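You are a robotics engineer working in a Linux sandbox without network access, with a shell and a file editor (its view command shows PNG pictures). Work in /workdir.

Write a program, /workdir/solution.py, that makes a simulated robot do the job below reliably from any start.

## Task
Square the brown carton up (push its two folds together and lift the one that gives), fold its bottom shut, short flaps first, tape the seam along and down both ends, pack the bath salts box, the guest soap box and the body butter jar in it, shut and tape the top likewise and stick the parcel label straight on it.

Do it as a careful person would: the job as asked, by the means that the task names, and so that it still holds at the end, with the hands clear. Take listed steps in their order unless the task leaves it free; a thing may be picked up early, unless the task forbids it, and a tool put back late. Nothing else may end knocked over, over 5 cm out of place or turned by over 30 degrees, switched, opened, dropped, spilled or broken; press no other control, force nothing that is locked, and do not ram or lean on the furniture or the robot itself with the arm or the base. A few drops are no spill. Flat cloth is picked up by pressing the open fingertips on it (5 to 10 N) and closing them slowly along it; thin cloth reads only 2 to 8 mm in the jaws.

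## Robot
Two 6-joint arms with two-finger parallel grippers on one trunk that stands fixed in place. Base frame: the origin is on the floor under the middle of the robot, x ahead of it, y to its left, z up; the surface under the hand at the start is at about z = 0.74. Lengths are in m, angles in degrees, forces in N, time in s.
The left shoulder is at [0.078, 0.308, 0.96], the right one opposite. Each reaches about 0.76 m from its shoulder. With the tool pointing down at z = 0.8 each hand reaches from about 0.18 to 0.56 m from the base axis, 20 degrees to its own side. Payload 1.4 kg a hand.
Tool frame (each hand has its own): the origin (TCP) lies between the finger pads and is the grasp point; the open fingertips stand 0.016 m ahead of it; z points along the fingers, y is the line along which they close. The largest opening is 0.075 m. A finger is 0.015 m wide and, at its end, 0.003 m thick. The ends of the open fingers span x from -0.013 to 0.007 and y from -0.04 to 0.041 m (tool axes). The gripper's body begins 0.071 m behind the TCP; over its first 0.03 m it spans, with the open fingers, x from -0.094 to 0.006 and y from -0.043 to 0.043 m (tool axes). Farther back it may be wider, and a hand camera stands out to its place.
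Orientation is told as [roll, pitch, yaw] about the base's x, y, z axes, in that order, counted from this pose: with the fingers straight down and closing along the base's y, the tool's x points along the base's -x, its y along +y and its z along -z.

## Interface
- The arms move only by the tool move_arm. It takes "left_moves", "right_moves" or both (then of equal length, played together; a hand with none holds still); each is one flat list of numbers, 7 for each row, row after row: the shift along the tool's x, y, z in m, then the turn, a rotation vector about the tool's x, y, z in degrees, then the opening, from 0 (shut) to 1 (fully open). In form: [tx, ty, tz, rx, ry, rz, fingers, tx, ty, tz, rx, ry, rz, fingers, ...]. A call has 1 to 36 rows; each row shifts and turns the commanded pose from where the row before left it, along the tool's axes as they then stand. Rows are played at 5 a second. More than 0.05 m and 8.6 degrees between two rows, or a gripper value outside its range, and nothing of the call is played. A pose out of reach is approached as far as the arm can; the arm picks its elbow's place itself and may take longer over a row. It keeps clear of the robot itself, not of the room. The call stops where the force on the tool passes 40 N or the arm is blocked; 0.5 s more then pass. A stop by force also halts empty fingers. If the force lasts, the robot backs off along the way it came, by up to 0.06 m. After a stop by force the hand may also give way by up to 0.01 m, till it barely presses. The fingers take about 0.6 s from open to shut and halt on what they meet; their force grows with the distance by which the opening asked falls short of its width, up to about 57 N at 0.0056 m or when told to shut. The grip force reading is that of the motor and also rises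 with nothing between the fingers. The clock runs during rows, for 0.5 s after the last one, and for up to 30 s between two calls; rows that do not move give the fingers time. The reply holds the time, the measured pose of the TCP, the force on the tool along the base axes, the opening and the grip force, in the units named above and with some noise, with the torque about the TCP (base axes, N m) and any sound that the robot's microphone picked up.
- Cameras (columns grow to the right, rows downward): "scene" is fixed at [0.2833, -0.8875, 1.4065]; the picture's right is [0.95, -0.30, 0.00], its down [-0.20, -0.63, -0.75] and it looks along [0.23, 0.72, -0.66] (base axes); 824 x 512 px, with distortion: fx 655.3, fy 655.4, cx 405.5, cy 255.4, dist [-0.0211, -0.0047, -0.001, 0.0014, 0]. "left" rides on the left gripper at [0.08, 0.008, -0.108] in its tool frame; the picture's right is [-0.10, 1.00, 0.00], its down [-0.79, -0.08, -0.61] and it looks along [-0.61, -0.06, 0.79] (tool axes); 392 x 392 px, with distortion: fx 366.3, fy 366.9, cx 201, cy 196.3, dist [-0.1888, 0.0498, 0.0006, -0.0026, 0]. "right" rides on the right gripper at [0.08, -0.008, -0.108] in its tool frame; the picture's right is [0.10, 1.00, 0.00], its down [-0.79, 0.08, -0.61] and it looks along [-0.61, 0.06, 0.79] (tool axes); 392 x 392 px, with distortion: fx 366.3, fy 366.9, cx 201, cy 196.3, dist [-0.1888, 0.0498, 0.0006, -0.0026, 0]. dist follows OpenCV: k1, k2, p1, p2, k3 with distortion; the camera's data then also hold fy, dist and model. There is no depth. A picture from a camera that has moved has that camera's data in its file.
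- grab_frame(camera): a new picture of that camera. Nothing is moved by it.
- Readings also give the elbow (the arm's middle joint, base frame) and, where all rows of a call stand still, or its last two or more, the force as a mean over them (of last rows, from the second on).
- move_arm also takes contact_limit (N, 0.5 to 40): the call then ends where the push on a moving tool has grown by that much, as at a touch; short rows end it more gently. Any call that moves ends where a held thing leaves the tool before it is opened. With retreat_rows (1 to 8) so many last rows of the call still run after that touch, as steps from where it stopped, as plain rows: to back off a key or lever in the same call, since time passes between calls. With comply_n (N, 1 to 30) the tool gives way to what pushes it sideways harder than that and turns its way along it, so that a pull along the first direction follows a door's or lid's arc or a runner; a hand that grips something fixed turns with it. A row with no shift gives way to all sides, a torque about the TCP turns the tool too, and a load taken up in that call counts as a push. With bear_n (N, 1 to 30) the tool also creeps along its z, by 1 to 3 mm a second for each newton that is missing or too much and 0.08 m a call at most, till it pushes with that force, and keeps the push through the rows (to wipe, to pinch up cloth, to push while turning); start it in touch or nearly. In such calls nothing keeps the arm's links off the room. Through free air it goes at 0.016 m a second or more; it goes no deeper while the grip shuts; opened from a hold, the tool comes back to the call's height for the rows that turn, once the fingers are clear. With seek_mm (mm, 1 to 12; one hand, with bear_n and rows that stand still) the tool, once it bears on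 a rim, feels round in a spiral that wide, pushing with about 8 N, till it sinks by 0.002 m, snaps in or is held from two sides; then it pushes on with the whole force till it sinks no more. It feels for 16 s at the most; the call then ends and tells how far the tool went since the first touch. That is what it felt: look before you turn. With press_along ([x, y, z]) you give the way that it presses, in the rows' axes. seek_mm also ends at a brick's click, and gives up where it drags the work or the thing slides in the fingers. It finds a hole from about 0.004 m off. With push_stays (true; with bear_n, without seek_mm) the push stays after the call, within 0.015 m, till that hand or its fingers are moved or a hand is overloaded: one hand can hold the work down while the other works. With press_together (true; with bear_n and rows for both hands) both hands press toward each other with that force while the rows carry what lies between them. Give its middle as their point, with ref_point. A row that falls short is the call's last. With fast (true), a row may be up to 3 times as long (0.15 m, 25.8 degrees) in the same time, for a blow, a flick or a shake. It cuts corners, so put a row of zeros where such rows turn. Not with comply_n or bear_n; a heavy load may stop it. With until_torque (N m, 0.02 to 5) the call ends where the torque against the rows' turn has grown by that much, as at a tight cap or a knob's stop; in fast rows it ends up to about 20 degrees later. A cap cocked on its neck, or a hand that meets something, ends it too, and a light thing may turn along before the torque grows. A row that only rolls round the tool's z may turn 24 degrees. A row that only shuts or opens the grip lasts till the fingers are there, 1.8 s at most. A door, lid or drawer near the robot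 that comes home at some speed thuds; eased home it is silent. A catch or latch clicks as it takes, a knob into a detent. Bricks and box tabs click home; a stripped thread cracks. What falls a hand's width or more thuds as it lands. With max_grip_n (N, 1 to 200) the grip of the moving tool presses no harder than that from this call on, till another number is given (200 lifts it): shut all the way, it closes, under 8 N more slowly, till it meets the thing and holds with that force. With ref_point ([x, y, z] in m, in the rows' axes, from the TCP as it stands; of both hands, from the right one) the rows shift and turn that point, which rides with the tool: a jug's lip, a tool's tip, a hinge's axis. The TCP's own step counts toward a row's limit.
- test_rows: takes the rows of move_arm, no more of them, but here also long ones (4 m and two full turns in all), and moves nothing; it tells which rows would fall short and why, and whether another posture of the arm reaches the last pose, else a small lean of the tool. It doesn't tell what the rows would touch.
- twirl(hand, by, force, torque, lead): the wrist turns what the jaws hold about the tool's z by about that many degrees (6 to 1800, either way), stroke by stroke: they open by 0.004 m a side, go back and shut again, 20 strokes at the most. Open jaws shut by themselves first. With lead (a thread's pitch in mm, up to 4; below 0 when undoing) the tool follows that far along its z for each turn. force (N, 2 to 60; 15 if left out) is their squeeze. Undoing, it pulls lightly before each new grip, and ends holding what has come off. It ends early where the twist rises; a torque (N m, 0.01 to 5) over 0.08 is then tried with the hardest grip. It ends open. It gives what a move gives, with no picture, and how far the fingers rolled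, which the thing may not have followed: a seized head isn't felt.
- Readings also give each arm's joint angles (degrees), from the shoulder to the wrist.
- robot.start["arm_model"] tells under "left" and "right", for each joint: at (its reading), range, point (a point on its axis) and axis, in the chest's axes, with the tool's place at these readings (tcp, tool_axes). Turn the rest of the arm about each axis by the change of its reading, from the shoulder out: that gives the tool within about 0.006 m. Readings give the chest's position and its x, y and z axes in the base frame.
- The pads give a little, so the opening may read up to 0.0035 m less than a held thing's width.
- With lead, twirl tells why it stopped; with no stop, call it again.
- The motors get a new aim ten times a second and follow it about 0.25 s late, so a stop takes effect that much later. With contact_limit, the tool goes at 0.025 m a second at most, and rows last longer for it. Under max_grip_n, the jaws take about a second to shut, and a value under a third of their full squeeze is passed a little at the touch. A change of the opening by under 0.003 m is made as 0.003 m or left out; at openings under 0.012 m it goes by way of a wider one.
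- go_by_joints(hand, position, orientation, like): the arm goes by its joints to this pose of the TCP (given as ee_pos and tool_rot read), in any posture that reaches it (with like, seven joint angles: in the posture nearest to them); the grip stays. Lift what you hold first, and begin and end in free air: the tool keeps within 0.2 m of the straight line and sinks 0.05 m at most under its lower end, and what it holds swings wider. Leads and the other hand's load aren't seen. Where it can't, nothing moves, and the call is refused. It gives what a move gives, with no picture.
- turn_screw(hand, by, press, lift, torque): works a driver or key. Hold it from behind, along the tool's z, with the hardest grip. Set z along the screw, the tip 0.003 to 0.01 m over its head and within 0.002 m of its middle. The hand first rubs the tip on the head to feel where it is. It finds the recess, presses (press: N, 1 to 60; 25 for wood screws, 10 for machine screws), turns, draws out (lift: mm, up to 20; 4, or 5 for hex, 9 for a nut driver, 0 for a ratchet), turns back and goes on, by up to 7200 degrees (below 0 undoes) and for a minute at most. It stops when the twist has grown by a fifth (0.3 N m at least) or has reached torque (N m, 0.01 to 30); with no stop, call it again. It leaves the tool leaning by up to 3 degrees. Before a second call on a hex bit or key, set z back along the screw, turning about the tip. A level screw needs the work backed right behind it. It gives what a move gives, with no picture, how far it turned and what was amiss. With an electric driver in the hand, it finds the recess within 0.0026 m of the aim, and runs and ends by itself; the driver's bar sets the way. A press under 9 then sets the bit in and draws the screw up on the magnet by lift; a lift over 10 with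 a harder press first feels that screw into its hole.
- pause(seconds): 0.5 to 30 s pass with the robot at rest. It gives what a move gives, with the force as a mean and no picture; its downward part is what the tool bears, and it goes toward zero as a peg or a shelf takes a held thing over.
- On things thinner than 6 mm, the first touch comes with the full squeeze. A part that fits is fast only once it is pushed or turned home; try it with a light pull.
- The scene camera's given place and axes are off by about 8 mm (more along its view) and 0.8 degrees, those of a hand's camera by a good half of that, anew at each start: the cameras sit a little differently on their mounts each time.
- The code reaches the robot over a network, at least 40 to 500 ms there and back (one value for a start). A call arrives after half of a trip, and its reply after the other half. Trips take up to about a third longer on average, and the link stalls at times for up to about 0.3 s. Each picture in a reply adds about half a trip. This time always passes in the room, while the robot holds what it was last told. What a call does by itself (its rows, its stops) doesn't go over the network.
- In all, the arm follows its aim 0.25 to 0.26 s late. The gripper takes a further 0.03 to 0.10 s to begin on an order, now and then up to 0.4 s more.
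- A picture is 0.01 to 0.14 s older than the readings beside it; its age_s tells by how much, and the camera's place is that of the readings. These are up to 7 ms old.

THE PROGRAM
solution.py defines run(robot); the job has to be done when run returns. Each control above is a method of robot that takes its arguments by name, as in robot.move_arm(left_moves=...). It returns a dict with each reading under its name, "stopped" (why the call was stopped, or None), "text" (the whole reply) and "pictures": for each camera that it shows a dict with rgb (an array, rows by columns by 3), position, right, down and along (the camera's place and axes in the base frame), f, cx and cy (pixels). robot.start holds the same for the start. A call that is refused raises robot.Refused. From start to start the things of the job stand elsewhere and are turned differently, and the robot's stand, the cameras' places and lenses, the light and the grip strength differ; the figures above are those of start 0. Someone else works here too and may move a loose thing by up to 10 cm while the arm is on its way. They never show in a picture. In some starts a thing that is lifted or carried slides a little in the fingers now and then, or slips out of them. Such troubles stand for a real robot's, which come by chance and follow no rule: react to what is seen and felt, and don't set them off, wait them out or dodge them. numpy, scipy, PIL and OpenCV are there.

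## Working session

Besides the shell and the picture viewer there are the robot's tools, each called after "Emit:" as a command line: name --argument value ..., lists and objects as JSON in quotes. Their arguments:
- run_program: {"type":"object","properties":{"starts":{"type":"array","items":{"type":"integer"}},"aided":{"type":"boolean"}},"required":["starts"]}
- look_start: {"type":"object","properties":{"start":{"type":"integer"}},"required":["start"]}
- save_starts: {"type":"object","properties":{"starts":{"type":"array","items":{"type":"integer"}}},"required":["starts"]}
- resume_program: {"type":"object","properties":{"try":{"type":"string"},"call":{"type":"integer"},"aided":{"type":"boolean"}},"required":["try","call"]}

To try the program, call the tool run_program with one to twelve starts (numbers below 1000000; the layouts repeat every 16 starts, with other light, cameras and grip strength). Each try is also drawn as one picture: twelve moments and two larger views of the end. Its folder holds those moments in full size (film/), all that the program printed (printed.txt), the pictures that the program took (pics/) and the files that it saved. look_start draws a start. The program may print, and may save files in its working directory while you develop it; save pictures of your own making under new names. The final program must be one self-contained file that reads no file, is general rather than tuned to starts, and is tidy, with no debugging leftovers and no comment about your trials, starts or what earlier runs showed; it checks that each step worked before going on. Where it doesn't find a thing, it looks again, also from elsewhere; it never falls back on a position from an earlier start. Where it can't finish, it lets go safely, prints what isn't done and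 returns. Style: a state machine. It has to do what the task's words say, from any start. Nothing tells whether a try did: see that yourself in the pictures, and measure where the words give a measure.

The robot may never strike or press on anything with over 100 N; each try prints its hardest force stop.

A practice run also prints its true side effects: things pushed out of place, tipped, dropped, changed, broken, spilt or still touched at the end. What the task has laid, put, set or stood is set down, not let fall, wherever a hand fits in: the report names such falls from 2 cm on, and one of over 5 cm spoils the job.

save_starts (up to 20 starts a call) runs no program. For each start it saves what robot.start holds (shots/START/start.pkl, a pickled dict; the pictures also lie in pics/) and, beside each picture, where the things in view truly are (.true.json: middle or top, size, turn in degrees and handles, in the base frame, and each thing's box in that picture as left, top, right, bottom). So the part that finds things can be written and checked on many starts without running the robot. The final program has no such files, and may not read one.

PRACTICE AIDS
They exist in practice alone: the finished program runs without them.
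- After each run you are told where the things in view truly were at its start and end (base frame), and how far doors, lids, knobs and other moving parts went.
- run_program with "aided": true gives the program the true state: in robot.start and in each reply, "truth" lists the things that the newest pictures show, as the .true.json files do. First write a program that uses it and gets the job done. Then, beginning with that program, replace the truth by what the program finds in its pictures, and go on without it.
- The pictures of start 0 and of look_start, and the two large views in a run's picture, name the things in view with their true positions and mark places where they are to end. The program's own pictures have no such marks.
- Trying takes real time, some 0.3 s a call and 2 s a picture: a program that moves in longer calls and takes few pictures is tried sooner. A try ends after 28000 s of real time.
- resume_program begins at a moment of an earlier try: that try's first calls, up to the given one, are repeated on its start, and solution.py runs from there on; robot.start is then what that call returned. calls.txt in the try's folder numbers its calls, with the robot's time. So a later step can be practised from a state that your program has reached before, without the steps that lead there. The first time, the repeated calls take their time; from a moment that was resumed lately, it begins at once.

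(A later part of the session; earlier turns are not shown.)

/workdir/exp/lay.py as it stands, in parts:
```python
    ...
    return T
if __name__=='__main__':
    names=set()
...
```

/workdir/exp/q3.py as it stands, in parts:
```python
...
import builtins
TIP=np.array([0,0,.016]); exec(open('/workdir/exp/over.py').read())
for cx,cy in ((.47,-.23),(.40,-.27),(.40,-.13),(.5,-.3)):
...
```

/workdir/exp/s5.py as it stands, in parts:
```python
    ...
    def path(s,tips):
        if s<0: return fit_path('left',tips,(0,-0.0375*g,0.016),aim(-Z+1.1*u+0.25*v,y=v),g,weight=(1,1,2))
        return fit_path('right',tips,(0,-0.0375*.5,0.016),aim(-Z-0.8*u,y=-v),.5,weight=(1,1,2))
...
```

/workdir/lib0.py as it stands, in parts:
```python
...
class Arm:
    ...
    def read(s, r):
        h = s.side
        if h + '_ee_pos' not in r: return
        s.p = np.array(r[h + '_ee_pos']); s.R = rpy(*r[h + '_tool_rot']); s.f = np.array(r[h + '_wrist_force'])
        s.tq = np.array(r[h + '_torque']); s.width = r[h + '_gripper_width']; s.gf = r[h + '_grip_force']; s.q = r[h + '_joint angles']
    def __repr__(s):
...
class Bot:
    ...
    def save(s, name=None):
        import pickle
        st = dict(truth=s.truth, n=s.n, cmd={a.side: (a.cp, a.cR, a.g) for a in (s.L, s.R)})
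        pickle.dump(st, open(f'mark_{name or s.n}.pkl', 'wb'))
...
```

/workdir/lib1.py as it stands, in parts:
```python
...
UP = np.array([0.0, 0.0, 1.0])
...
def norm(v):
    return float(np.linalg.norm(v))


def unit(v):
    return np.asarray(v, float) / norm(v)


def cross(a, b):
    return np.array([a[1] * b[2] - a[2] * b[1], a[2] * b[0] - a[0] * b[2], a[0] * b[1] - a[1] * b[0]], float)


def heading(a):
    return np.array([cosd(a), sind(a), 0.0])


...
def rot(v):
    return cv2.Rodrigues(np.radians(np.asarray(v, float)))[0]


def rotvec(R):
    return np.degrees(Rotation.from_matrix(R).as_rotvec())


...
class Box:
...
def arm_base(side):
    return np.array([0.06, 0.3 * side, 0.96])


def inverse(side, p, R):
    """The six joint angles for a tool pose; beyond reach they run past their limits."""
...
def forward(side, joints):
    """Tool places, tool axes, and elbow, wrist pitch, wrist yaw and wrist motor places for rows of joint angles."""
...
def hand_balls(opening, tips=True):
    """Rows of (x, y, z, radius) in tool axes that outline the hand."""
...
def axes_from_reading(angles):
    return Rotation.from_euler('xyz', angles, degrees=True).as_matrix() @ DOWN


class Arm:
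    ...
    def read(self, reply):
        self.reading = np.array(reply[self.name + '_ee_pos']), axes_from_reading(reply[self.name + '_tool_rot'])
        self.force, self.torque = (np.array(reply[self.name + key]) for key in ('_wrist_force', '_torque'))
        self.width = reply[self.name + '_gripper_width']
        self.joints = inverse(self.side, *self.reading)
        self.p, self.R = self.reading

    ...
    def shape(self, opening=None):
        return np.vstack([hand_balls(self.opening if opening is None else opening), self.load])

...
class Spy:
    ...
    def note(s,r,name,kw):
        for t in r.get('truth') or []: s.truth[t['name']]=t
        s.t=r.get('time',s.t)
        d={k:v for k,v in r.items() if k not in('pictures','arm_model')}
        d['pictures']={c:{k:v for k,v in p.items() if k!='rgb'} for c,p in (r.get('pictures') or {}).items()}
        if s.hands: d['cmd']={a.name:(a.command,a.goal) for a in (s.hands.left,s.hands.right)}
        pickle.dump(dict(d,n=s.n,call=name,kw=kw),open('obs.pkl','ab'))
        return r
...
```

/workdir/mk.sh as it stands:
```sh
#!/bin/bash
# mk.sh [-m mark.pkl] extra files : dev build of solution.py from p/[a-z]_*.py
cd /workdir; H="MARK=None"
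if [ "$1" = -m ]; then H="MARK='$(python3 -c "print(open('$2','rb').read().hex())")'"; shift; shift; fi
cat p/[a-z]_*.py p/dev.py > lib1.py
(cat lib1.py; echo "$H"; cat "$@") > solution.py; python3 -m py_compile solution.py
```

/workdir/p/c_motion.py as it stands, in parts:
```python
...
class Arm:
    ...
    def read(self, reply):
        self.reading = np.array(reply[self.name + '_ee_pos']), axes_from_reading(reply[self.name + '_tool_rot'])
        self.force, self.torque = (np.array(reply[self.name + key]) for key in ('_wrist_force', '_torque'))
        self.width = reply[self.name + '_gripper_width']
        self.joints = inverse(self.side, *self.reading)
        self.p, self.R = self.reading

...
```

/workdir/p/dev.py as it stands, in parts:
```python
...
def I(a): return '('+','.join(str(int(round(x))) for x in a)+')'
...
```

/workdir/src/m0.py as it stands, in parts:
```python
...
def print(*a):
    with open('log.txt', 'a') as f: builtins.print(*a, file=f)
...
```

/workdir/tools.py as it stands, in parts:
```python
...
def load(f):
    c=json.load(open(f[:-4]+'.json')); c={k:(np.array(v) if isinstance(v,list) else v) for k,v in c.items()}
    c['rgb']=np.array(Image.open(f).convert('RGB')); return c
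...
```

```bash
cd /workdir && ls runs/069_start5 runs/069_start5/pics | head -30; cat runs/069_start5/pics/$(ls runs/069_start5/pics | grep json | sed -n 4p) | head -c 1500; echo; ls shots/5/pics; python3 -c "
import json
for t in json.load(open('shots/5/pics/000_left.true.json'))['things']: print(t)"
```

```text
runs/069_start5:
calls.txt
film
film.png
log.txt
obs.pkl
pics
printed.txt
solution.py

runs/069_start5/pics:
000_left.json
000_left.png
000_right.json
000_right.png
000_scene.json
000_scene.png
001_scene.json
001_scene.png
006_left.json
006_left.png
009_left.json
009_left.png
013_left.json
013_left.png
016_left.json
016_left.png
020_left.json
020_left.png
023_left.json
{"position": [0.1417, -0.8919, 1.8191], "right": [0.8903, -0.4553, 0.0], "down": [-0.3602, -0.7043, -0.6117], "along": [0.2785, 0.5446, -0.7911], "f": 677.0, "cx": 405.5, "cy": 255.4, "fy": 677.1, "dist": [-0.0211, -0.0047, -0.001, 0.0014, 0], "model": "radial", "age_s": 0.015}
000_left.json
000_left.png
000_left.true.json
000_right.json
000_right.png
000_right.true.json
000_scene.json
000_scene.png
000_scene.true.json
{'name': 'brown carton', 'centre': [0.511, -0.173, 0.742], 'size': [0.24, 0.101, 0.004], 'yaw': -94.0, 'tilt': 0, 'foot_top_z': [0.74, 0.743]}
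{'name': 'bath salts box', 'centre': [0.54, 0.1, 0.763], 'size': [0.12, 0.052, 0.038], 'yaw': -90.0, 'tilt': 0, 'foot_top_z': [0.744, 0.782], 'box': [-11, 239, 47, 288]}
{'name': 'brown carton inside', 'top': [0.466, -0.17, 0.828], 'size': [0.228, 0.158], 'yaw': -94.0}
{'name': 'guest soap box', 'centre': [0.445, 0.142, 0.759], 'size': [0.078, 0.05, 0.03], 'yaw': -90.0, 'tilt': 0, 'foot_top_z': [0.744, 0.774], 'box': [-11, 186, 43, 234]}
{'name': 'body butter jar', 'centre': [0.445, 0.045, 0.764], 'size': [0.05, 0.05, 0.04], 'yaw': -90.0, 'tilt': 0, 'foot_top_z': [0.744, 0.784]}
{'name': 'parcel label', 'centre': [0.684, 0.07, 0.815], 'size': [0.076, 0.114, 0.0], 'yaw': -90.0, 'tilt': 0, 'foot_top_z': [0.814, 0.816]}
{'name': 'brown carton left bottom flap', 'centre': [0.424, -0.132, 0.749], 'handles': [[0.387, -0.157, 0.75]], 'moves': 'turns', 'axis': [-0.07, -1.0, 0.03], 'pivot': [0.467, -0.135, 0.749], 'now': 0.0, 'shut_open': [90.0, 0.0]}
{'name': 'brown carton front bottom flap', 'centre': [0.417, -0.166, 0.742], 'handles': [[0.385, -0.125, 0.742]], 'moves': 'turns', 'axis': [0.07, 1.0, 0.0], 'pivot': [0.46, -0.169, 0.742], 'now': 0.0, 'shut_open': [90.0, 0.0]}
{'name': 'brown carton back bottom flap', 'centre': [0.406, -0.336, 0.752], 'handles': [[0.369, -0.373, 0.752]], 'moves': 'turns', 'axis': [-0.07, -1.0, 0.0], 'pivot': [0.449, -0.339, 0.752], 'now': 0.0, 'shut_open': [90.0, 0.0]}
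{'name': 'brown carton left wall', 'centre': [0.513, -0.138, 0.749], 'moves': 'turns', 'axis': [-1.0, 0.07, 0.0], 'pivot': [0.508, -0.222, 0.75], 'now': 2.0, 'shut_open': [90.0, 0.0]}
{'name': 'brown carton right bottom flap', 'centre': [0.408, -0.371, 0.745], 'handles': [[0.375, -0.342, 0.744]], 'moves': 'turns', 'axis': [0.07, 1.0, -0.03], 'pivot': [0.451, -0.374, 0.745], 'now': -0.0, 'shut_open': [90.0, 0.0]}
{'name': 'brown carton back wall', 'centre': [0.5, -0.342, 0.752], 'moves': 'turns', 'axis': [-1.0, 0.07, 0.0], 'pivot': [0.492, -0.462, 0.75], 'now': 178.0, 'shut_open': [90.0, 0.0]}
{'name': 'brown carton right wall', 'centre': [0.497, -0.377, 0.745], 'moves': 'turns', 'axis': [-1.0, 0.07, 0.0], 'pivot': [0.503, -0.292, 0.743], 'now': 2.0, 'shut_open': [90.0, 0.0]}
{'name': 'brown carton left top flap', 'centre': [0.603, -0.144, 0.749], 'handles': [[0.638, -0.146, 0.749]], 'moves': 'turns', 'axis': [0.07, 1.0, -0.03], 'pivot': [0.56, -0.141, 0.749], 'now': 0.0, 'shut_open': [90.0, 0.0]}
{'name': 'brown carton front top flap', 'centre': [0.605, -0.179, 0.742], 'handles': [[0.639, -0.181, 0.742]], 'moves': 'turns', 'axis': [-0.07, -1.0, 0.0], 'pivot': [0.561, -0.176, 0.742], 'now': 0.0, 'shut_open': [90.0, 0.0]}
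{'name': 'toiletries tray', 'centre': [0.49, 0.1, 0.745], 'size': [0.2, 0.21, 0.011], 'yaw': -90.0, 'tilt': 0, 'foot_top_z': [0.74, 0.751], 'box': [-11, 161, 63, 249]}
```

```bash
cd /workdir && cat > exp/util.py <<'E'
import pickle,json,glob,os,numpy as np
def stream(f):
    out=[]
    with open(f,'rb') as h:
        while True:
            try: out.append(pickle.load(h))
            except EOFError: return out
E
python3 - <<'E'
import sys; sys.path.insert(0,'exp')
from util import *
O=stream('runs/069_start5/obs.pkl')
print(sum('box' in t for o in O for t in o.get('truth') or []))
ks=set(k for o in O for t in o.get('truth') or [] for k in t); print(ks)
print(set(t['name'] for o in O for t in o.get('truth') or []))
E
ls runs/069_start5/pics | tail -8; ls runs/069_start5/pics | grep true | head; head -12 runs/069_start5/calls.txt; cat runs/069_start5/printed.txt | head -20
```

```text
0
{'name', 'size', 'shut_open', 'top', 'now', 'tilt', 'foot_top_z', 'pivot', 'centre', 'moves', 'axis', 'handles', 'yaw'}
{'blue tape gun', 'body butter jar', 'brown carton back wall', 'guest soap box', 'brown carton', 'bath salts box', 'blue parts tray', 'carton leaflet', 'parcel label', 'label feeder', 'brown carton inside', 'brown carton right wall', 'brown carton front top flap', 'brown carton right bottom flap', 'brown carton back bottom flap', 'brown carton left bottom flap', 'toiletries tray', 'brown carton back top flap', 'brown carton left wall', 'brown carton right top flap', 'powder drawer', 'brown carton left top flap', 'brown carton front bottom flap'}
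121_right.json
121_right.png
124_right.json
124_right.png
128_right.json
128_right.png
132_right.json
132_right.png
1 0.1 s grab_frame
2 2.7 s move_arm
3 5.1 s move_arm
4 6.2 s pause
5 6.2 s grab_frame
6 8.2 s move_arm
7 9.3 s pause
8 9.3 s grab_frame
9 11.5 s move_arm
10 12.6 s pause
11 12.7 s grab_frame
12 14.4 s move_arm
```

```bash
cd /workdir && cat mont.py && python3 mont.py v/a.png 4 1.0 runs/069_start5/pics/006_left.png runs/069_start5/pics/020_left.png runs/069_start21/pics/013_left.png runs/069_start3/pics/016_left.png runs/069_start8/pics/009_left.png runs/069_start40/pics/009_left.png runs/069_start5/pics/121_right.png runs/069_start3/pics/*_right.png 2>&1 | tail -1; python3 mont.py v/a.png 4 1.0 runs/069_start5/pics/006_left.png runs/069_start5/pics/020_left.png $(ls runs/069_start21/pics/*_left.png | sed -n 4p) $(ls runs/069_start3/pics/*_left.png | sed -n 5p) $(ls runs/069_start8/pics/*_left.png | sed -n 7p) $(ls runs/069_start40/pics/*_left.png | sed -n 9p)  runs/069_start5/pics/121_right.png $(ls runs/069_start3/pics/*_right.png | sed -n 5p)
```

```text
#!/usr/bin/env python3
"""mont.py out cols scale files... : montage with labels"""
import sys,os
from PIL import Image,ImageDraw
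out,cols,sc=sys.argv[1],int(sys.argv[2]),float(sys.argv[3]); fs=sys.argv[4:]
ims=[Image.open(f).convert('RGB') for f in fs]
H=int(max(i.height for i in ims)*sc)
ims=[i.resize((int(i.width*H/i.height),H),Image.LANCZOS) for i in ims]
rows=[list(range(k,min(k+cols,len(ims)))) for k in range(0,len(ims),cols)]
W=max(sum(ims[k].width for k in r) for r in rows)
M=Image.new('RGB',(W,H*len(rows)))
for y,r in enumerate(rows):
    x=0
    for k in r:
        M.paste(ims[k],(x,y*H)); d=ImageDraw.Draw(M); d.rectangle((x,y*H,x+90,y*H+12),fill='black'); d.text((x+2,y*H),os.path.basename(fs[k])[:-4],fill='yellow'); x+=ims[k].width
M.save(out)
FileNotFoundError: [Errno 2] No such file or directory: 'runs/069_start8/pics/009_left.png'
```

View /workdir/v/a.png

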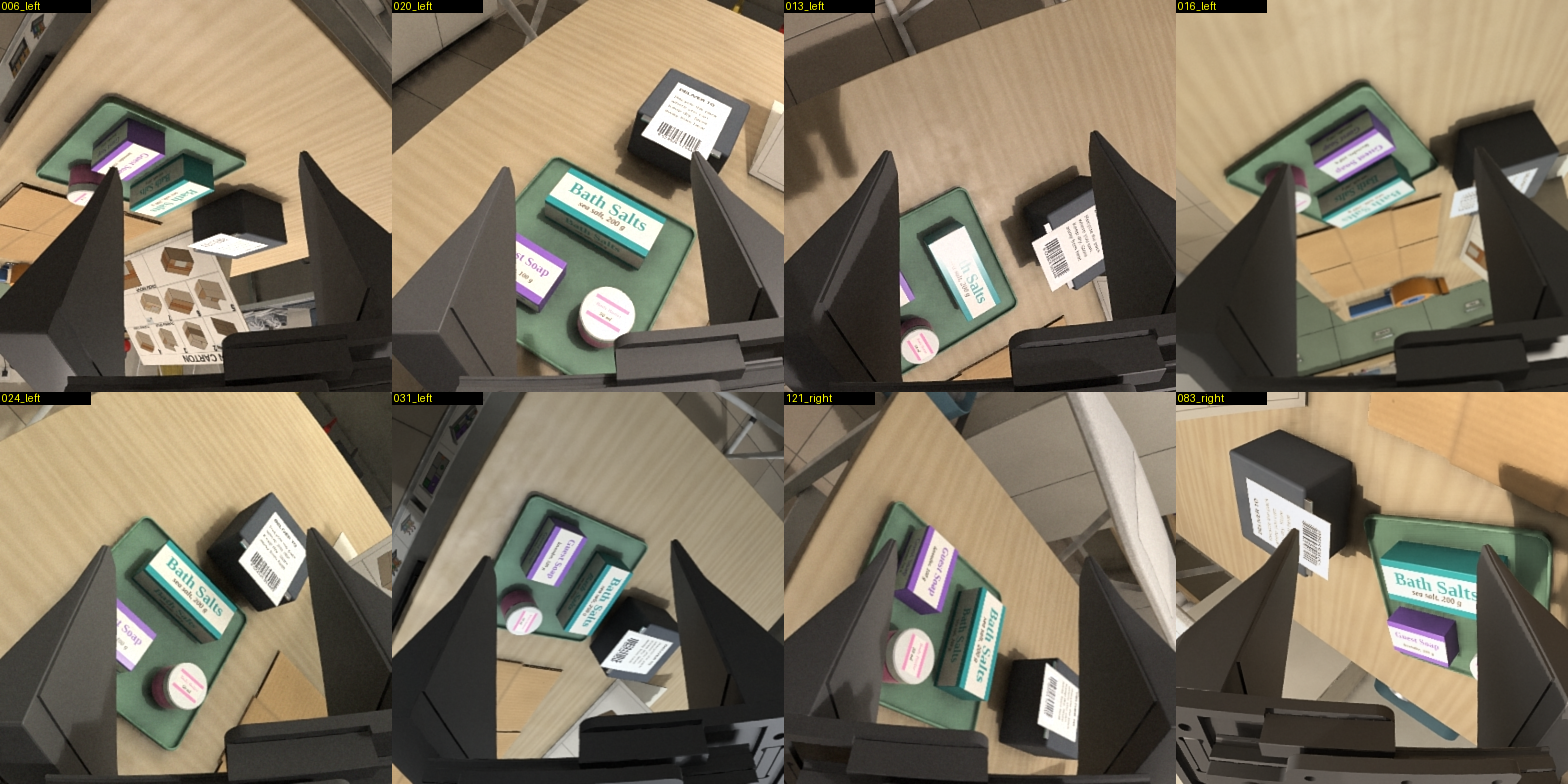

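```bash
cd /workdir && ./mk.sh exp/cal.py && cat > exp/cal2.py <<'E'
import sys; sys.path[:0]=['/workdir','/workdir/exp']
from lib1 import *
from util import *
from PIL import Image
from scipy.ndimage import map_coordinates
class V:
    def __init__(s,pic,rgb):
        s.c=pic; s.rgb=rgb; s.eye=np.array(pic['position']); U,_,W=np.linalg.svd(np.column_stack([pic['right'],pic['down'],pic['along']])); s.A=U@W
        s.im=np.sqrt(cv2.GaussianBlur(rgb.astype(np.float32),(0,0),0.7)+10)
    def px(s,L):
        c=s.c; z=np.maximum(L[...,2],1e-3); x=L[...,0]/z; y=L[...,1]/z; k1,k2,p1,p2,k3=c['dist']; r2=np.minimum(x*x+y*y,1.5); k=1+k1*r2+k2*r2*r2
        return np.stack([c['cx']+c['f']*(x*k+2*p1*x*y+p2*(r2+2*x*x)),c['cy']+c['fy']*(y*k+p1*(r2+2*y*y)+2*p2*x*y)],-1)
    def proj(s,P,eye=None,A=None): return s.px((P-(s.eye if eye is None else eye))@(s.A if A is None else A))
def blocked(eye,P,boxes):
    out=np.zeros(len(P),bool)
    for b in boxes:
        o=(eye-b.centre)@b.axes; d=(P-eye)@b.axes; d=np.where(abs(d)<1e-9,1e-9,d); h=np.maximum(b.half-0.001,1e-4)
        t1=(-h-o)/d; t2=(h-o)/d; a=np.minimum(t1,t2).max(1); z=np.maximum(t1,t2).min(1)
        out|=(a<z)&(a<0.995)&(z>0)
    return out
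def seg(a,b,step=0.005,m=0.005):
    L=norm(b-a); t=np.linspace(m/L,1-m/L,max(2,int(L/step)))[:,None]; return a+t*(b-a),np.tile(unit(b-a),(len(t),1))
def rect_edges(c,yaw,sx,sy,z,m=0.005):
    u,v=heading(yaw),heading(yaw+90); o=np.array([c[0],c[1],z]); C=[o+u*sx/2*i+v*sy/2*j for i,j in((1,1),(-1,1),(-1,-1),(1,-1))]
    return [seg(C[i],C[(i+1)%4],m=m) for i in range(4)],C
def model(T):
    E=[];B=[];F=[]
    for n,k in (('parcel label',0),('bath salts box',1),('guest soap box',2)):
        t=T[n]; z=t['centre'][2]+t['size'][2]/2; e,C=rect_edges(t['centre'],t['yaw'],*t['size'][:2],z); E+=e
        B.append(Box(t['centre'],float(t['yaw']),np.array(t['size'])/2))
        if k: E+=[seg(c,c-UP*t['size'][2]) for c in C]
        F+=[(np.array([*t['centre'][:2],z])+heading(t['yaw'])*a*t['size'][0]+heading(t['yaw']+90)*b*t['size'][1],0) for a in(-.35,-.12,.12,.35) for b in((-.35,-.12,.12,.35) if k==0 else (-.15,.15))]
    t=T['body butter jar']; o=np.array([*t['centre'][:2],0.784]); E.append((np.array([o+heading(a)*0.025 for a in range(0,360,12)]),np.array([heading(a+90) for a in range(0,360,12)])))
    F+=[(o+heading(a)*0.015,0) for a in range(0,360,60)]
    B.append(Box(t['centre'],0.,[0.021,0.021,0.02]))
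    t=T['toiletries tray']; E+=rect_edges(t['centre'],t['yaw'],*t['size'][:2],0.751,m=0.02)[0]
    F+=[(np.array([*t['centre'][:2],0.745])+heading(t['yaw'])*a*t['size'][0]+heading(t['yaw']+90)*b*t['size'][1],1) for a in np.linspace(-.44,.44,8) for b in np.linspace(-.44,.44,8)]
    t=T['label feeder']; B.append(Box(t['centre'],float(t['yaw']),np.array(t['size'])/2-0.003))
    return np.vstack([e[0] for e in E]),np.vstack([e[1] for e in E]),B,np.array([f[0] for f in F]),np.array([f[1] for f in F])
def hand_mask(v,p,R,opening):
    m=np.zeros(v.rgb.shape[:2],np.uint8); b=hand_balls(opening)[:,:3]; f=b[:18]
    for s in(-1,1):
        P=f[f[:,1]*s>0]; Q=P.copy(); Q[:,1]=s*0.0375*opening; P=np.vstack([P,Q])
        P=np.vstack([a+(c-a)*t for a in P for c in P for t in(0,.25,.5)])
        cv2.fillConvexPoly(m,cv2.convexHull(v.proj(p+P@R.T).astype(np.int32)),1)
    P=np.array([(x,y,-0.058) for x in np.linspace(-.094,.008,5) for y in np.linspace(-.06,.06,9)]); cv2.fillConvexPoly(m,cv2.convexHull(v.proj(p+P@R.T).astype(np.int32)),1)
    return cv2.dilate(m,np.ones((25,25),np.uint8))
def look(img,px,order=1): return map_coordinates(img,[px[...,1],px[...,0]],order=order,mode='nearest')
def inside(v,px,m=4): return (px>m).all(-1)&(px[...,0]<v.rgb.shape[1]-m)&(px[...,1]<v.rgb.shape[0]-m)
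def match(v,P,Tn,B,eye,A,rng):
    px=v.proj(P,eye,A); t=v.proj(P+Tn*1e-3,eye,A)-px; ln=np.linalg.norm(t,axis=1); t/=ln[:,None]; n=t[:,::-1]*[1,-1]
    ok=inside(v,px)&(look(v.mask,px,0)==0)&~blocked(eye,P,B); px,n,t,Q=px[ok],n[ok],t[ok],P[ok]
    d=np.arange(-rng-1,rng+1.01,0.25); S=px[:,None,None]+d[None,:,None,None]*n[:,None,None]+np.array([-1.5,0,1.5])[None,None,:,None]*t[:,None,None]
    pr=np.stack([look(v.im[...,c],S).mean(2) for c in range(3)],-1); g=np.linalg.norm(pr[:,8:]-pr[:,:-8],axis=-1); d=d[4:-4]
    k=(g*np.exp(-(d/rng)**2/1.5)).argmax(1); i=np.arange(len(k)); good=(g[i,k]>1.2)&(k>0)&(k<len(d)-1)
    for _ in range(3): k=np.clip(k+np.sign(g[i,np.minimum(k+1,len(d)-1)]-g[i,np.maximum(k-1,0)]).astype(int)*(np.maximum(g[i,np.minimum(k+1,len(d)-1)],g[i,np.maximum(k-1,0)])>g[i,k]),0,len(d)-1)
    return Q[good],(px+n*d[k][:,None])[good],n[good],ok.sum()
def solve(v,M,start=None):
    P,Tn,B,F,Fk=M; rgb=cv2.GaussianBlur(v.rgb.astype(np.float32),(0,0),2); r,g,b=rgb.transpose(2,0,1)
    maps=[cv2.GaussianBlur(m.astype(np.float32),(0,0),4) for m in ((rgb.min(2)>170)&(b>0.85*r),(g>r*1.08)&(g>b*1.08))]
    if start is None:
        vis=~blocked(v.eye,F,B); G=np.array([(a,b_,c) for a in np.arange(-10,10.1,.7) for b_ in np.arange(-10,10.1,.7) for c in(-5,-2.5,0,2.5,5)])
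        As=v.A@Rotation.from_rotvec(np.radians(G)).as_matrix(); px=v.px((F[vis]-v.eye)@As); w=inside(v,px)*(1-look(v.mask,px,0))
        sc=sum(((look(maps[k],px[:,Fk[vis]==k])-0.4)*w[:,Fk[vis]==k]).sum(1) for k in(0,1)); x=np.r_[0,0,0,G[sc.argmax()]]
        pose=lambda x:(v.eye+x[:3]/1000,v.A@rot(x[3:]))
    else:
        x=np.zeros(6); pose=lambda x:(start[0]+x[:3]/1000,start[1]@rot(x[3:]))
    for rng in ((10,8,6,4,3,2,2) if start is None else (5,3,2,2)):
        Q,px,n,tot=match(v,P,Tn,B,*pose(x),rng)
        if len(Q)<25: return None
        f=lambda x:np.r_[((v.proj(Q,*pose(x))-px)*n).sum(1),x[:3]/15]
        r=least_squares(f,x,loss='cauchy',f_scale=rng/4); x=r.x
    e=r.fun[:-3]; inl=abs(e)<1.0
    return dict(eye=pose(x)[0],A=pose(x)[1],Q=Q[inl],px=px[inl],n=n[inl],frac=inl.sum()/tot,rms=np.sqrt((e[inl]**2).mean()))
def views(run):
    O=stream(run+'/obs.pkl'); T={}
    for o in O:
        for t in o.get('truth') or []: T.setdefault(t['name'],t)
    M=model(T); files={c:sorted(glob.glob(f'{run}/pics/*_{c}.png'))[1:] for c in('left','right')}; out=[]
    for i,o in enumerate(O):
        if o['call']=='grab_frame' and o['kw']['camera']!='scene':
            c=o['kw']['camera']; f=files[c].pop(0); v=V(o['pictures'][c],np.array(Image.open(f).convert('RGB'))); r=O[i-1]
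            v.side=1 if c=='left' else -1; v.p=np.array(r[c+'_ee_pos']); v.R=axes_from_reading(r[c+'_tool_rot']); v.q=np.delete(r[c+'_joint angles'],2); v.cmd=r['cmd'][c][0]; v.f=f
            v.mask=hand_mask(v,v.p,v.R,1.0); v.rows=O[i-2]['kw'].get(c+'_moves'); v.reply=r; out.append(v)
    return out,M,O
def draw(v,M,s):
    im=cv2.resize(v.rgb,None,fx=1,fy=1).copy(); im[v.mask>0]//=2
    if s:
        for p in v.proj(M[0][~blocked(s['eye'],M[0],M[2])],s['eye'],s['A']): cv2.circle(im,tuple(p.round().astype(int)),1,(255,0,0),-1)
        cv2.putText(im,f"{s['frac']:.2f} {s['rms']:.2f}",(5,20),0,0.6,(255,255,0),2)
    return im
if __name__=='__main__':
    for st in (5,21,3,8,40):
        vs,M,O=views(f'runs/069_start{st}'); S=[solve(v,M) for v in vs]
        print(st,' '.join(f"{s['frac']:.2f}" if s else '-' for s in S))
        pickle.dump(S,open(f'/tmp/cal{st}.pkl','wb'))
        if st==5: Image.fromarray(np.vstack([np.hstack([draw(vs[i*4+j],M,S[i*4+j]) for j in range(4)]) for i in(0,5)])).save('v/a.png')
E
time python3 exp/cal2.py
```

```text
5 0.93 0.89 0.95 0.64 0.77 0.93 0.96 0.89 0.87 0.79 0.96 0.94 0.66 0.96 0.87 0.62 0.82 0.87 0.87 0.77 0.79 0.79 0.99 0.72 0.64 0.63 0.89 0.91 0.62 0.81 0.81 0.78 0.88 0.88 0.89 0.85
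21 0.94 0.86 0.81 0.64 0.77 0.89 0.94 0.94 0.87 0.85 0.92 0.94 0.67 0.97 0.86 0.83 0.85 0.94 0.89 0.75 0.79 0.79 0.91 0.73 0.65 0.65 0.90 0.93 0.61 0.85 0.88 0.82 0.83 0.73 0.78 0.85
3 0.78 0.82 0.73 0.79 0.77 0.71 0.71 0.79 0.80 0.66 0.79 0.74 0.79 0.88 0.81 0.75 0.72 0.81 0.93 0.78 0.87 0.87 0.78 0.69 0.80 0.76 0.85 0.84 0.78 0.94 0.81 0.84 0.92 0.71 0.79 0.81
8 0.93 0.88 0.90 0.90 0.75 0.83 0.76 0.93 0.85 0.81 0.91 0.95 0.81 0.91 0.92 0.84 0.89 0.95 0.70 0.62 0.84 0.71 0.83 0.76 0.72 0.92 0.91 0.93 0.92 0.80 0.67 0.91 0.78 0.84 0.81 0.59
40 0.93 0.88 0.81 0.86 0.72 0.82 0.80 0.91 0.81 0.75 0.59 0.91 0.54 0.92 0.88 0.74 0.84 0.67 0.71 0.84 0.70 0.67 0.80 0.77 0.62 0.77 0.68 0.90 0.91 0.83 0.70 0.85 0.77 0.84 0.74 0.49
real	0m28.080s
user	0m26.720s
sys	0m0.482s
```

View /workdir/v/a.png

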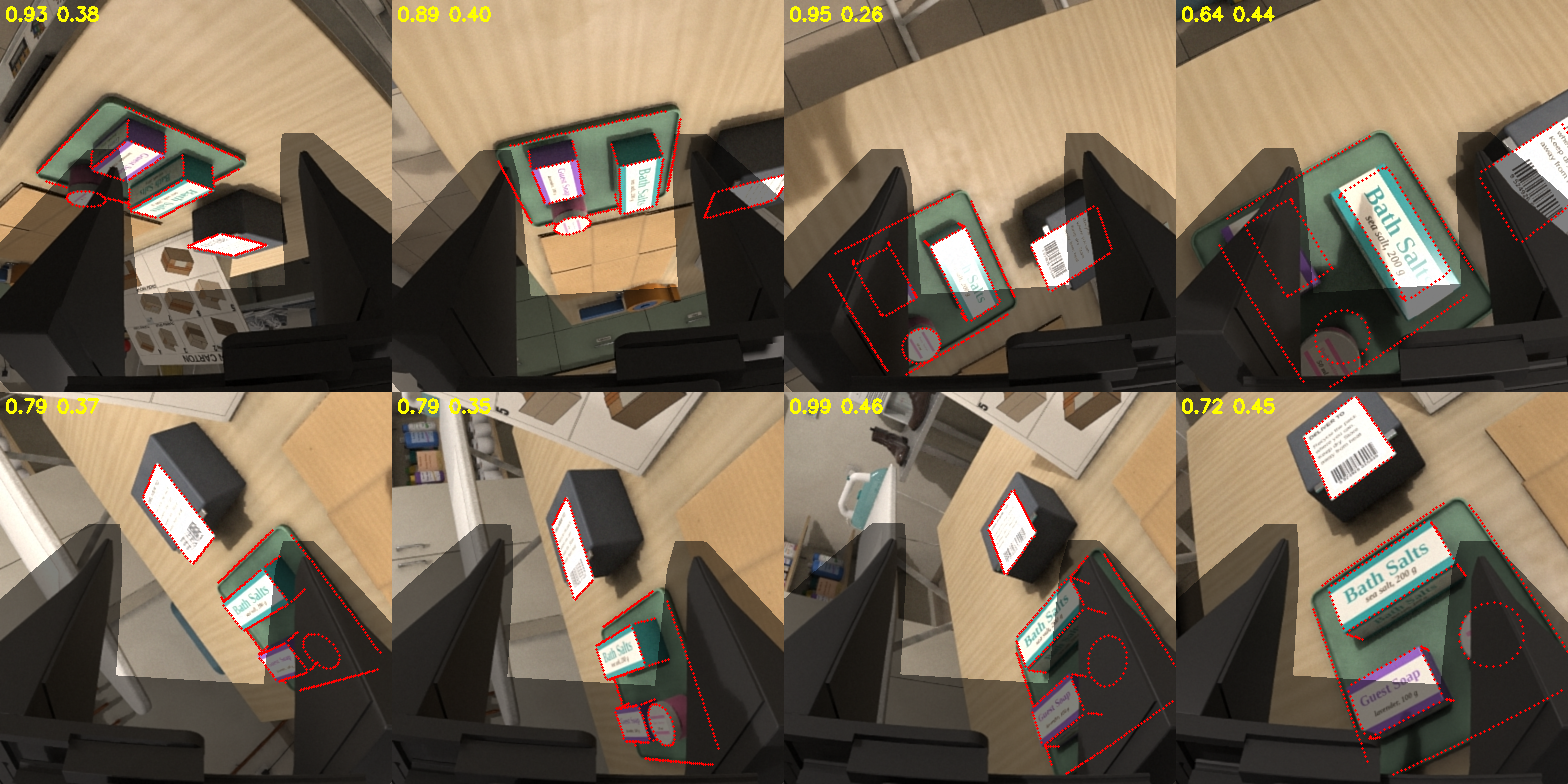

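```bash
cd /workdir && python3 - <<'E'
import sys; sys.path[:0]=['/workdir','/workdir/exp']
import re
s=open('exp/cal2.py').read()
s=s.replace("P=np.array([(x,y,-0.058) for x in np.linspace(-.094,.008,5)","P=np.array([(x,y,-0.071) for x in np.linspace(-.094,.006,5)").replace("np.ones((25,25),np.uint8)","np.ones((15,15),np.uint8)")
open('exp/cal2.py','w').write(s)
from cal2 import *
vs,M,O=views('runs/069_start5'); S=pickle.load(open('/tmp/cal5.pkl','rb'))
T={}
for o in O:
    for t in o.get('truth') or []: T.setdefault(t['name'],t)
rows=[]
for k in (4,5,6,10):
    v=vs[k]; s=S[k]; ims=[]
    for n in('bath salts box','guest soap box','parcel label'):
        t=T[n]; o=np.array(t['centre'])+UP*t['size'][2]/2; a=np.arange(-.07,.07,.0004); b=np.arange(-.07,.07,.0004) if 'label' in n else np.arange(-.07,.07,.0004)
        P=o+a[None,:,None]*heading(t['yaw'])+b[:,None,None]*heading(t['yaw']-90); m=v.proj(P,s['eye'],s['A']).astype(np.float32); im=cv2.remap(v.rgb,m[...,0],m[...,1],cv2.INTER_CUBIC); im[::25,::25]=(255,0,0); ims.append(im)
    rows.append(np.hstack(ims))
Image.fromarray(np.vstack(rows[:2])).save('v/a.png')
E
```

```text
(no output)
```

View /workdir/v/a.png

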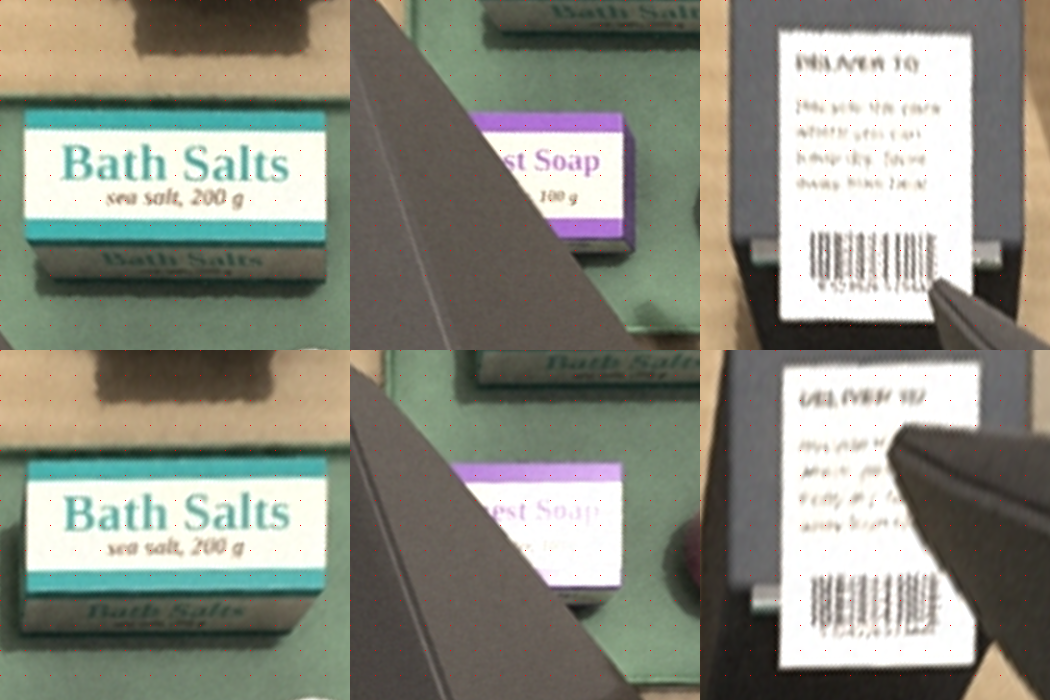

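```bash
cd /workdir && python3 - <<'E'
s=open('exp/cal2.py').read()
s=s.replace("        if k: E+=[seg(c,c-UP*t['size'][2]) for c in C]","        if k: E+=[seg(c,c-UP*t['size'][2]) for c in C]; E=E[:-8]+E[-4:]+rect_edges(t['centre'],t['yaw'],t['size'][0],t['size'][1]*0.7,z,m=0.003)[0]*2")
open('exp/cal2.py','w').write(s)
E
python3 exp/cal2.py >/dev/null
cat > exp/cal3.py <<'E'
import sys; sys.path[:0]=['/workdir','/workdir/exp']
from cal2 import *
def axes_of(side,q):
    """joint axes and points, by finite differences of forward"""
    p,R,(e,w,y,m)=forward(side,q); Q=q+np.eye(6)*0.01; P,RR,_=forward(side,Q)
    ax=np.array([rotvec(r@R[0].T) for r in RR])/0.01
    return p[0],R[0],ax,np.array([arm_base(side),arm_base(side)+0.02*unit((w[0]-arm_base(side))*[1,1,0]),e[0],w[0],y[0],y[0]])
def torques(side,q,com=np.array([-0.035,0,-0.11])):
    p,R,ax,pt=axes_of(side,q)
    ms=[(1.3,(pt[1]*.35+pt[2]*.65),2),(1.0,(pt[2]*.45+pt[3]*.55),3),(0.4,pt[4],4),(0.9,p+R@com,6)]
    return np.array([sum(ax[j]@cross(c-pt[j],-9.81*m*UP) for m,c,n in ms if j<n) for j in range(6)])
if __name__=='__main__':
  D=[]
  for st in (5,21,3,8,40):
    vs,M,O=views(f'runs/069_start{st}'); S=pickle.load(open(f'/tmp/cal{st}.pkl','rb'))
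    for v,s in zip(vs,S):
        v.s=s; v.st=st; v.M=M; v.q=inverse(v.side,v.p,v.R); v.tau=torques(v.side,v.q); v.mc=v.R.T@(v.eye-v.p); v.mA=v.R.T@v.A; D.append(v)
  for st,side in((5,1),(5,-1),(3,1)):
    for v in D:
        if v.st==st and v.side==side:
            Rt=v.s['A']@v.mA.T; pt=v.s['eye']-Rt@v.mc; dq=inverse(side,pt,Rt)-v.q
            print(st,side,I(v.q),'tau',v.tau.round(1),'dq',dq.round(1),'dp',I((pt-v.p)*1000),'dR',rotvec(Rt@v.R.T).round(1),'%.2f'%v.s['frac'])
    print(v.mc)
E
python3 exp/cal3.py | cut -c1-170
```

```text
5 1 (-21,-4,123,45,64,-58) tau [-0.   4.2  4.8  0.4  0.2  0. ] dq [ 1.  -0.4 -0.1  2.   1.7 -0.9] dp (-7,-3,0) dR [ 1.3  1.7 -1.4] 0.94
5 1 (-16,25,84,65,64,-105) tau [0.  8.1 4.7 0.2 0.1 0. ] dq [ 0.1  1.8 -3.4  4.   1.2 -2.3] dp (-1,2,1) dR [ 0.9  1.8 -2. ] 0.86
5 1 (18,25,60,71,118,-88) tau [ 0.   8.3  4.9  0.6 -0.3  0. ] dq [ -4.2  17.5 -27.6  14.   -5.5  -9.4] dp (43,10,-16) dR [ 0.5  7.9 -5.8] 0.59
5 1 (41,60,46,81,140,-66) tau [ 0.  11.5  4.4 -0.2 -0.4  0. ] dq [ 1.7  3.7 -4.8  6.1  4.9  1.6] dp (-4,-7,6) dR [ 6.2 -0.5 -1.5] 0.82
5 1 (57,27,103,36,159,-88) tau [-0.   8.   4.4  0.3 -0.5  0. ] dq [-0.4  0.7 -1.1  1.4  1.3 -5. ] dp (5,-1,5) dR [ 5.7  1.6 -1. ] 0.76
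5 1 (48,-4,129,17,145,-90) tau [ 0.   4.5  5.   0.7 -0.4  0. ] dq [-0.7 -1.2  3.4 -3.4  0.5 -4.9] dp (-1,8,-5) dR [ 3.6  0.4 -1.1] 0.86
5 1 (12,-2,137,-11,98,-106) tau [ 0.   4.8  5.1  1.2 -0.1  0.1] dq [-0.4  0.5 -0.8  2.7  0.7 -2.8] dp (-1,4,-4) dR [ 3.2  2.1 -0.7] 0.80
5 1 (35,-7,101,76,114,-15) tau [-0.   3.7  4.7  0.1 -0.2  0. ] dq [ 0.7  1.5 -1.9  3.5  1.7 -1.7] dp (-2,5,6) dR [ 3.6  2.  -2. ] 0.91
5 1 (67,9,127,62,159,6) tau [ 0.   4.7  3.4 -0.4 -0.4  0.1] dq [-1.  -0.6  0.8 -0.4  1.9 -5.1] dp (5,5,8) dR [ 4.7  0.7 -1.3] 0.84
5 1 (62,23,84,69,110,81) tau [ 0.   7.8  4.7  0.1 -0.1 -0. ] dq [ 0.3  2.5 -2.8  3.3  1.9 -2.3] dp (1,5,-3) dR [ 4.3  0.1 -2.4] 0.80
5 1 (46,58,36,83,101,104) tau [-0.  11.5  4.6  0.1 -0.  -0. ] dq [  0.3   6.2 -14.9   7.6   2.1  -2.1] dp (1,4,-4) dR [ 3.8  0.7 -2.3] 0.90
5 1 (5,27,76,67,39,103) tau [-0.   8.5  4.8  0.2  0.4 -0. ] dq [ -1.3   6.7 -10.2   9.5  -0.6  -4.8] dp (11,8,-1) dR [ 0.   2.2 -1.8] 0.78
5 1 (-6,55,64,83,25,53) tau [ 0.  10.7  4.  -0.5  0.4 -0. ] dq [ 0.2  0.2 -2.   2.3  0.9 -2.6] dp (-2,-1,5) dR [ 0.6 -1.8 -1.6] 0.71
5 1 (-22,30,106,79,26,8) tau [ 0.   7.2  3.2 -0.7  0.4 -0.1] dq [ 0.8  1.  -2.7  3.6  0.8 -2.2] dp (1,-2,5) dR [ 0.1 -0.  -2. ] 0.96
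5 1 (4,-8,109,66,57,54) tau [ 0.   3.7  4.8  0.3  0.3 -0. ] dq [-0.4  1.2 -1.1  2.3  0.4 -3.2] dp (-3,4,-2) dR [ 1.   0.6 -2.2] 0.87
5 1 (16,16,114,19,60,87) tau [ 0.   7.1  4.8  0.7  0.3 -0. ] dq [ 1.2  0.4 -1.3  2.4  2.7 -1.6] dp (-3,-2,-5) dR [ 3.1 -0.1 -1.1] 0.72
5 1 (53,-3,128,13,101,104) tau [-0.   4.8  5.3  1.  -0.  -0.1] dq [-0.6  2.6 -1.5  1.8  1.3 -3.9] dp (5,5,-15) dR [ 5.1 -0.5 -1.5] 0.82
5 1 (-17,6,137,16,21,52) tau [-0.   4.7  3.8  0.3  0.5 -0.1] dq [ 1.  -0.1 -1.7  2.6  1.5 -0. ] dp (3,-3,2) dR [ 1.2  1.1 -0.5] 0.89
[ 0.0794 -0.0079 -0.1077]
5 -1 (32,32,79,56,93,-24) tau [ 0.   9.2  4.8  0.3 -0.1  0. ] dq [ 2.  -1.6  2.4 -2.8  2.8  0. ] dp (-2,7,3) dR [-1.2 -3.2  1.3] 0.91
5 -1 (30,-4,120,28,105,-53) tau [-0.   4.7  5.3  0.8 -0.1  0. ] dq [ 2.8 -0.6 -0.4 -0.1  3.5  0.6] dp (-2,9,10) dR [-1.5 -2.3  0.2] 0.92
5 -1 (10,18,96,25,68,-98) tau [-0.   7.9  5.5  1.   0.1  0.1] dq [ 2.1 -0.7 -1.1  0.4  3.6 -0.6] dp (1,8,12) dR [-2.7 -2.1  0.1] 0.81
5 -1 (5,16,132,-28,65,-103) tau [-0.   6.8  4.6  1.2  0.1  0.1] dq [ 2.  -2.5  0.7  0.5  3.5 -1.1] dp (-3,6,14) dR [-2.4 -2.1 -0.6] 0.81
5 -1 (62,9,138,-29,149,-89) tau [ 0.   5.7  4.3  1.  -0.2  0.1] dq [ 1.4 -1.3  0.8 -1.   1.7 -0.7] dp (-8,1,8) dR [ 0.3 -1.4  0. ] 0.90
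5 -1 (60,41,86,21,144,-91) tau [ 0.  10.2  4.8  0.6 -0.4  0. ] dq [ 1.6 -1.   1.1 -1.5  1.7  0.2] dp (-10,6,8) dR [ 0.6 -1.9  0.6] 0.76
5 -1 (63,57,39,59,147,-91) tau [ 0.  11.9  5.   0.5 -0.4  0. ] dq [ 0.8 -2.4  1.8 -0.9  0.1 -0.4] dp (-7,2,13) dR [ 1.  -0.7  1. ] 0.69
5 -1 (7,51,50,84,59,-61) tau [ 0.  10.7  4.4 -0.1  0.2 -0. ] dq [ 3.3 -4.7  4.7 -4.1  4.8  2.5] dp (-4,12,11) dR [-4.4 -3.6  1.3] 0.67
5 -1 (1,38,85,78,24,-5) tau [ 0.   8.9  3.8 -0.5  0.4 -0.1] dq [ 1.  -1.6  2.5 -3.2  2.1 -1. ] dp (-7,3,-9) dR [-1.8 -3.4  2.2] 0.90
5 -1 (18,-4,110,49,44,34) tau [-0.   4.5  5.   0.4  0.4 -0.1] dq [ 1.  -1.3  1.  -1.5  1.7 -1.1] dp (-2,1,-2) dR [-1.  -3.1  1. ] 0.90
5 -1 (16,30,102,20,32,73) tau [ 0.   8.6  4.5  0.5  0.4 -0.1] dq [ 1.3 -2.3  4.8 -6.   2.  -0.2] dp (-10,5,-6) dR [-0.7 -4.1  0.4] 0.87
5 -1 (27,20,71,59,51,107) tau [ 0.   8.   5.1  0.7  0.3 -0. ] dq [ 1.5 -6.2 10.1 -8.2  2.3 -0. ] dp (-16,0,-5) dR [ 0.3 -4.8  0.3] 0.82
5 -1 (62,19,86,56,92,71) tau [ 0.   7.6  5.   0.5  0.1 -0. ] dq [ 1.6 -1.3  1.6 -2.1  1.5 -0.4] dp (-6,4,2) dR [ 1.  -2.2  1.5] 0.86
5 -1 (61,-3,120,23,92,92) tau [-0.   5.   5.4  0.9  0.  -0.1] dq [ 2.3 -1.4  0.6 -1.   2.2 -0.1] dp (-9,4,6) dR [ 0.7 -2.3  0.9] 0.81
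5 -1 (28,13,139,-29,44,105) tau [-0.   5.9  4.1  1.   0.2 -0.1] dq [ 1.9 -1.4  2.2 -3.3  3.  -0.6] dp (-8,5,1) dR [-0.3 -3.6 -0.5] 0.85
5 -1 (11,55,39,81,21,83) tau [ 0.  11.3  4.6  0.1  0.5 -0. ] dq [  0.8 -10.3  19.1 -14.2   1.7   0.3] dp (-20,2,-7) dR [-0.7 -5.3  0.5] 0.86
5 -1 (63,49,41,77,96,101) tau [-0.  10.9  4.8  0.3  0.  -0. ] dq [ 1.8 -1.6  3.5 -3.4  1.7 -0.3] dp (-9,7,-1) dR [ 0.6 -2.2  1.7] 0.86
5 -1 (70,5,115,51,136,-8) tau [ 0.   5.3  4.5  0.1 -0.4  0.1] dq [ 2.3  0.6 -1.3  1.1  2.1  1.6] dp (-5,9,6) dR [ 0.1 -2.   0.9] 0.90
[ 0.0794 -0.0079 -0.1077]
3 1 (15,7,120,30,104,-58) tau [ 0.   5.7  4.7  0.5 -0.2  0. ] dq [-0.7 -1.   0.6  0.7 -2.  -3.5] dp (-3,1,1) dR [-0.2  1.2 -3.3] 0.84
3 1 (43,7,82,73,140,-67) tau [-0.   5.8  4.8  0.3 -0.4  0. ] dq [  7.7  29.4 -43.4  37.1   4.6  14.8] dp (5,-69,17) dR [10.6  5.1  1.8] 0.50
3 1 (22,36,74,49,111,-108) tau [ 0.   9.9  5.1  0.5 -0.2  0. ] dq [-1.7 -3.7  7.  -4.8 -3.6 -3.4] dp (-6,8,-7) dR [-2.2  0.4 -2.7] 0.81
3 1 (-16,26,84,65,65,-106) tau [-0.   8.2  4.7  0.2  0.1  0. ] dq [-1.1  0.6 -1.5  2.  -2.  -4. ] dp (1,2,4) dR [-1.5 -1.1 -2.6] 0.91
3 1 (-36,-7,130,29,56,-107) tau [-0.   4.   4.9  0.6  0.2  0. ] dq [ 1.5 -1.2 -2.2  3.1 -0.2 -2.5] dp (6,-8,16) dR [ 1.6 -1.  -3.4] 0.61
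3 1 (39,0,138,-14,133,-107) tau [ 0.   4.9  4.8  1.  -0.2  0.1] dq [ 1.9  3.  -5.2  6.5  2.4 -1.8] dp (5,-16,2) dR [ 5.5  2.6 -0.8] 0.50
3 1 (62,15,127,48,159,-4) tau [-0.   5.5  3.3 -0.3 -0.5  0.1] dq [-0.7 -0.4  0.4  0.5 -1.8 -3.7] dp (-1,5,-1) dR [ 2.5  3.6 -0.4] 0.87
3 1 (54,43,83,81,142,9) tau [-0.   9.1  3.6 -0.6 -0.3  0.1] dq [-0.7 -1.8  3.6 -3.3 -1.4 -3.1] dp (-2,8,-6) dR [-0.4  2.3 -0.4] 0.81
3 1 (17,34,73,81,81,2) tau [ 0.   8.9  4.3 -0.3  0.1 -0. ] dq [-0.7 -0.7  0.8 -0.4 -1.9 -3.4] dp (-1,2,1) dR [-2.5 -0.2 -2.4] 0.80
3 1 (11,-4,95,82,61,48) tau [-0.   4.   4.6  0.1  0.3 -0. ] dq [-1.9 -2.1  3.5 -1.9 -2.6 -5.1] dp (-5,6,-4) dR [-2.5 -2.7 -2.8] 0.79
3 1 (-30,21,123,71,23,21) tau [-0.   5.7  2.7 -0.7  0.4 -0. ] dq [-0.4 -0.5 -1.2  1.8 -1.9 -3.5] dp (4,3,10) dR [-0.5 -3.9  0.4] 0.81
3 1 (-3,49,68,60,23,97) tau [ 0.  10.6  4.5  0.1  0.5  0. ] dq [-1.8  4.4 -5.4  6.4 -4.4 -7.8] dp (3,14,2) dR [-4.2 -2.2 -1. ] 0.70
3 1 (32,27,54,80,78,107) tau [ 0.   8.3  4.7  0.5  0.2 -0. ] dq [-0.4 -0.3 -0.5  1.  -1.5 -3.7] dp (-6,2,5) dR [-0.6 -0.4 -3.5] 0.87
3 1 (47,58,36,84,101,106) tau [ 0.  11.5  4.6  0.1 -0.  -0. ] dq [-0.5  3.5 -6.2  3.8 -1.1 -3.4] dp (-1,2,-3) dR [ 0.6  1.9 -2.9] 0.86
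3 1 (66,15,101,47,118,108) tau [ 0.   7.   4.9  0.4 -0.2 -0. ] dq [-0.7  0.7 -1.4  1.8 -1.9 -3.6] dp (-2,3,-2) dR [ 2.2  2.  -2.9] 0.82
3 1 (31,-9,126,29,81,89) tau [ 0.   4.   5.2  0.8  0.1 -0. ] dq [-1.1 -0.9  0.6  0.4 -2.1 -4.1] dp (-5,5,0) dR [ 0.2 -0.7 -3.4] 0.79
3 1 (-7,7,137,-2,35,102) tau [ 0.   5.2  4.2  0.7  0.4 -0. ] dq [-2.1  1.6 -3.1  5.  -4.1 -5.7] dp (0,8,7) dR [-1.3 -1.5 -2.8] 0.73
3 1 (51,63,46,81,146,-98) tau [-0.  11.6  4.4 -0.2 -0.5 -0. ] dq [-0.9 -0.5  0.4  0.2 -1.9 -3.3] dp (3,5,-4) dR [ 0.8  3.5 -0.7] 0.78
[ 0.0794 -0.0079 -0.1077]
```

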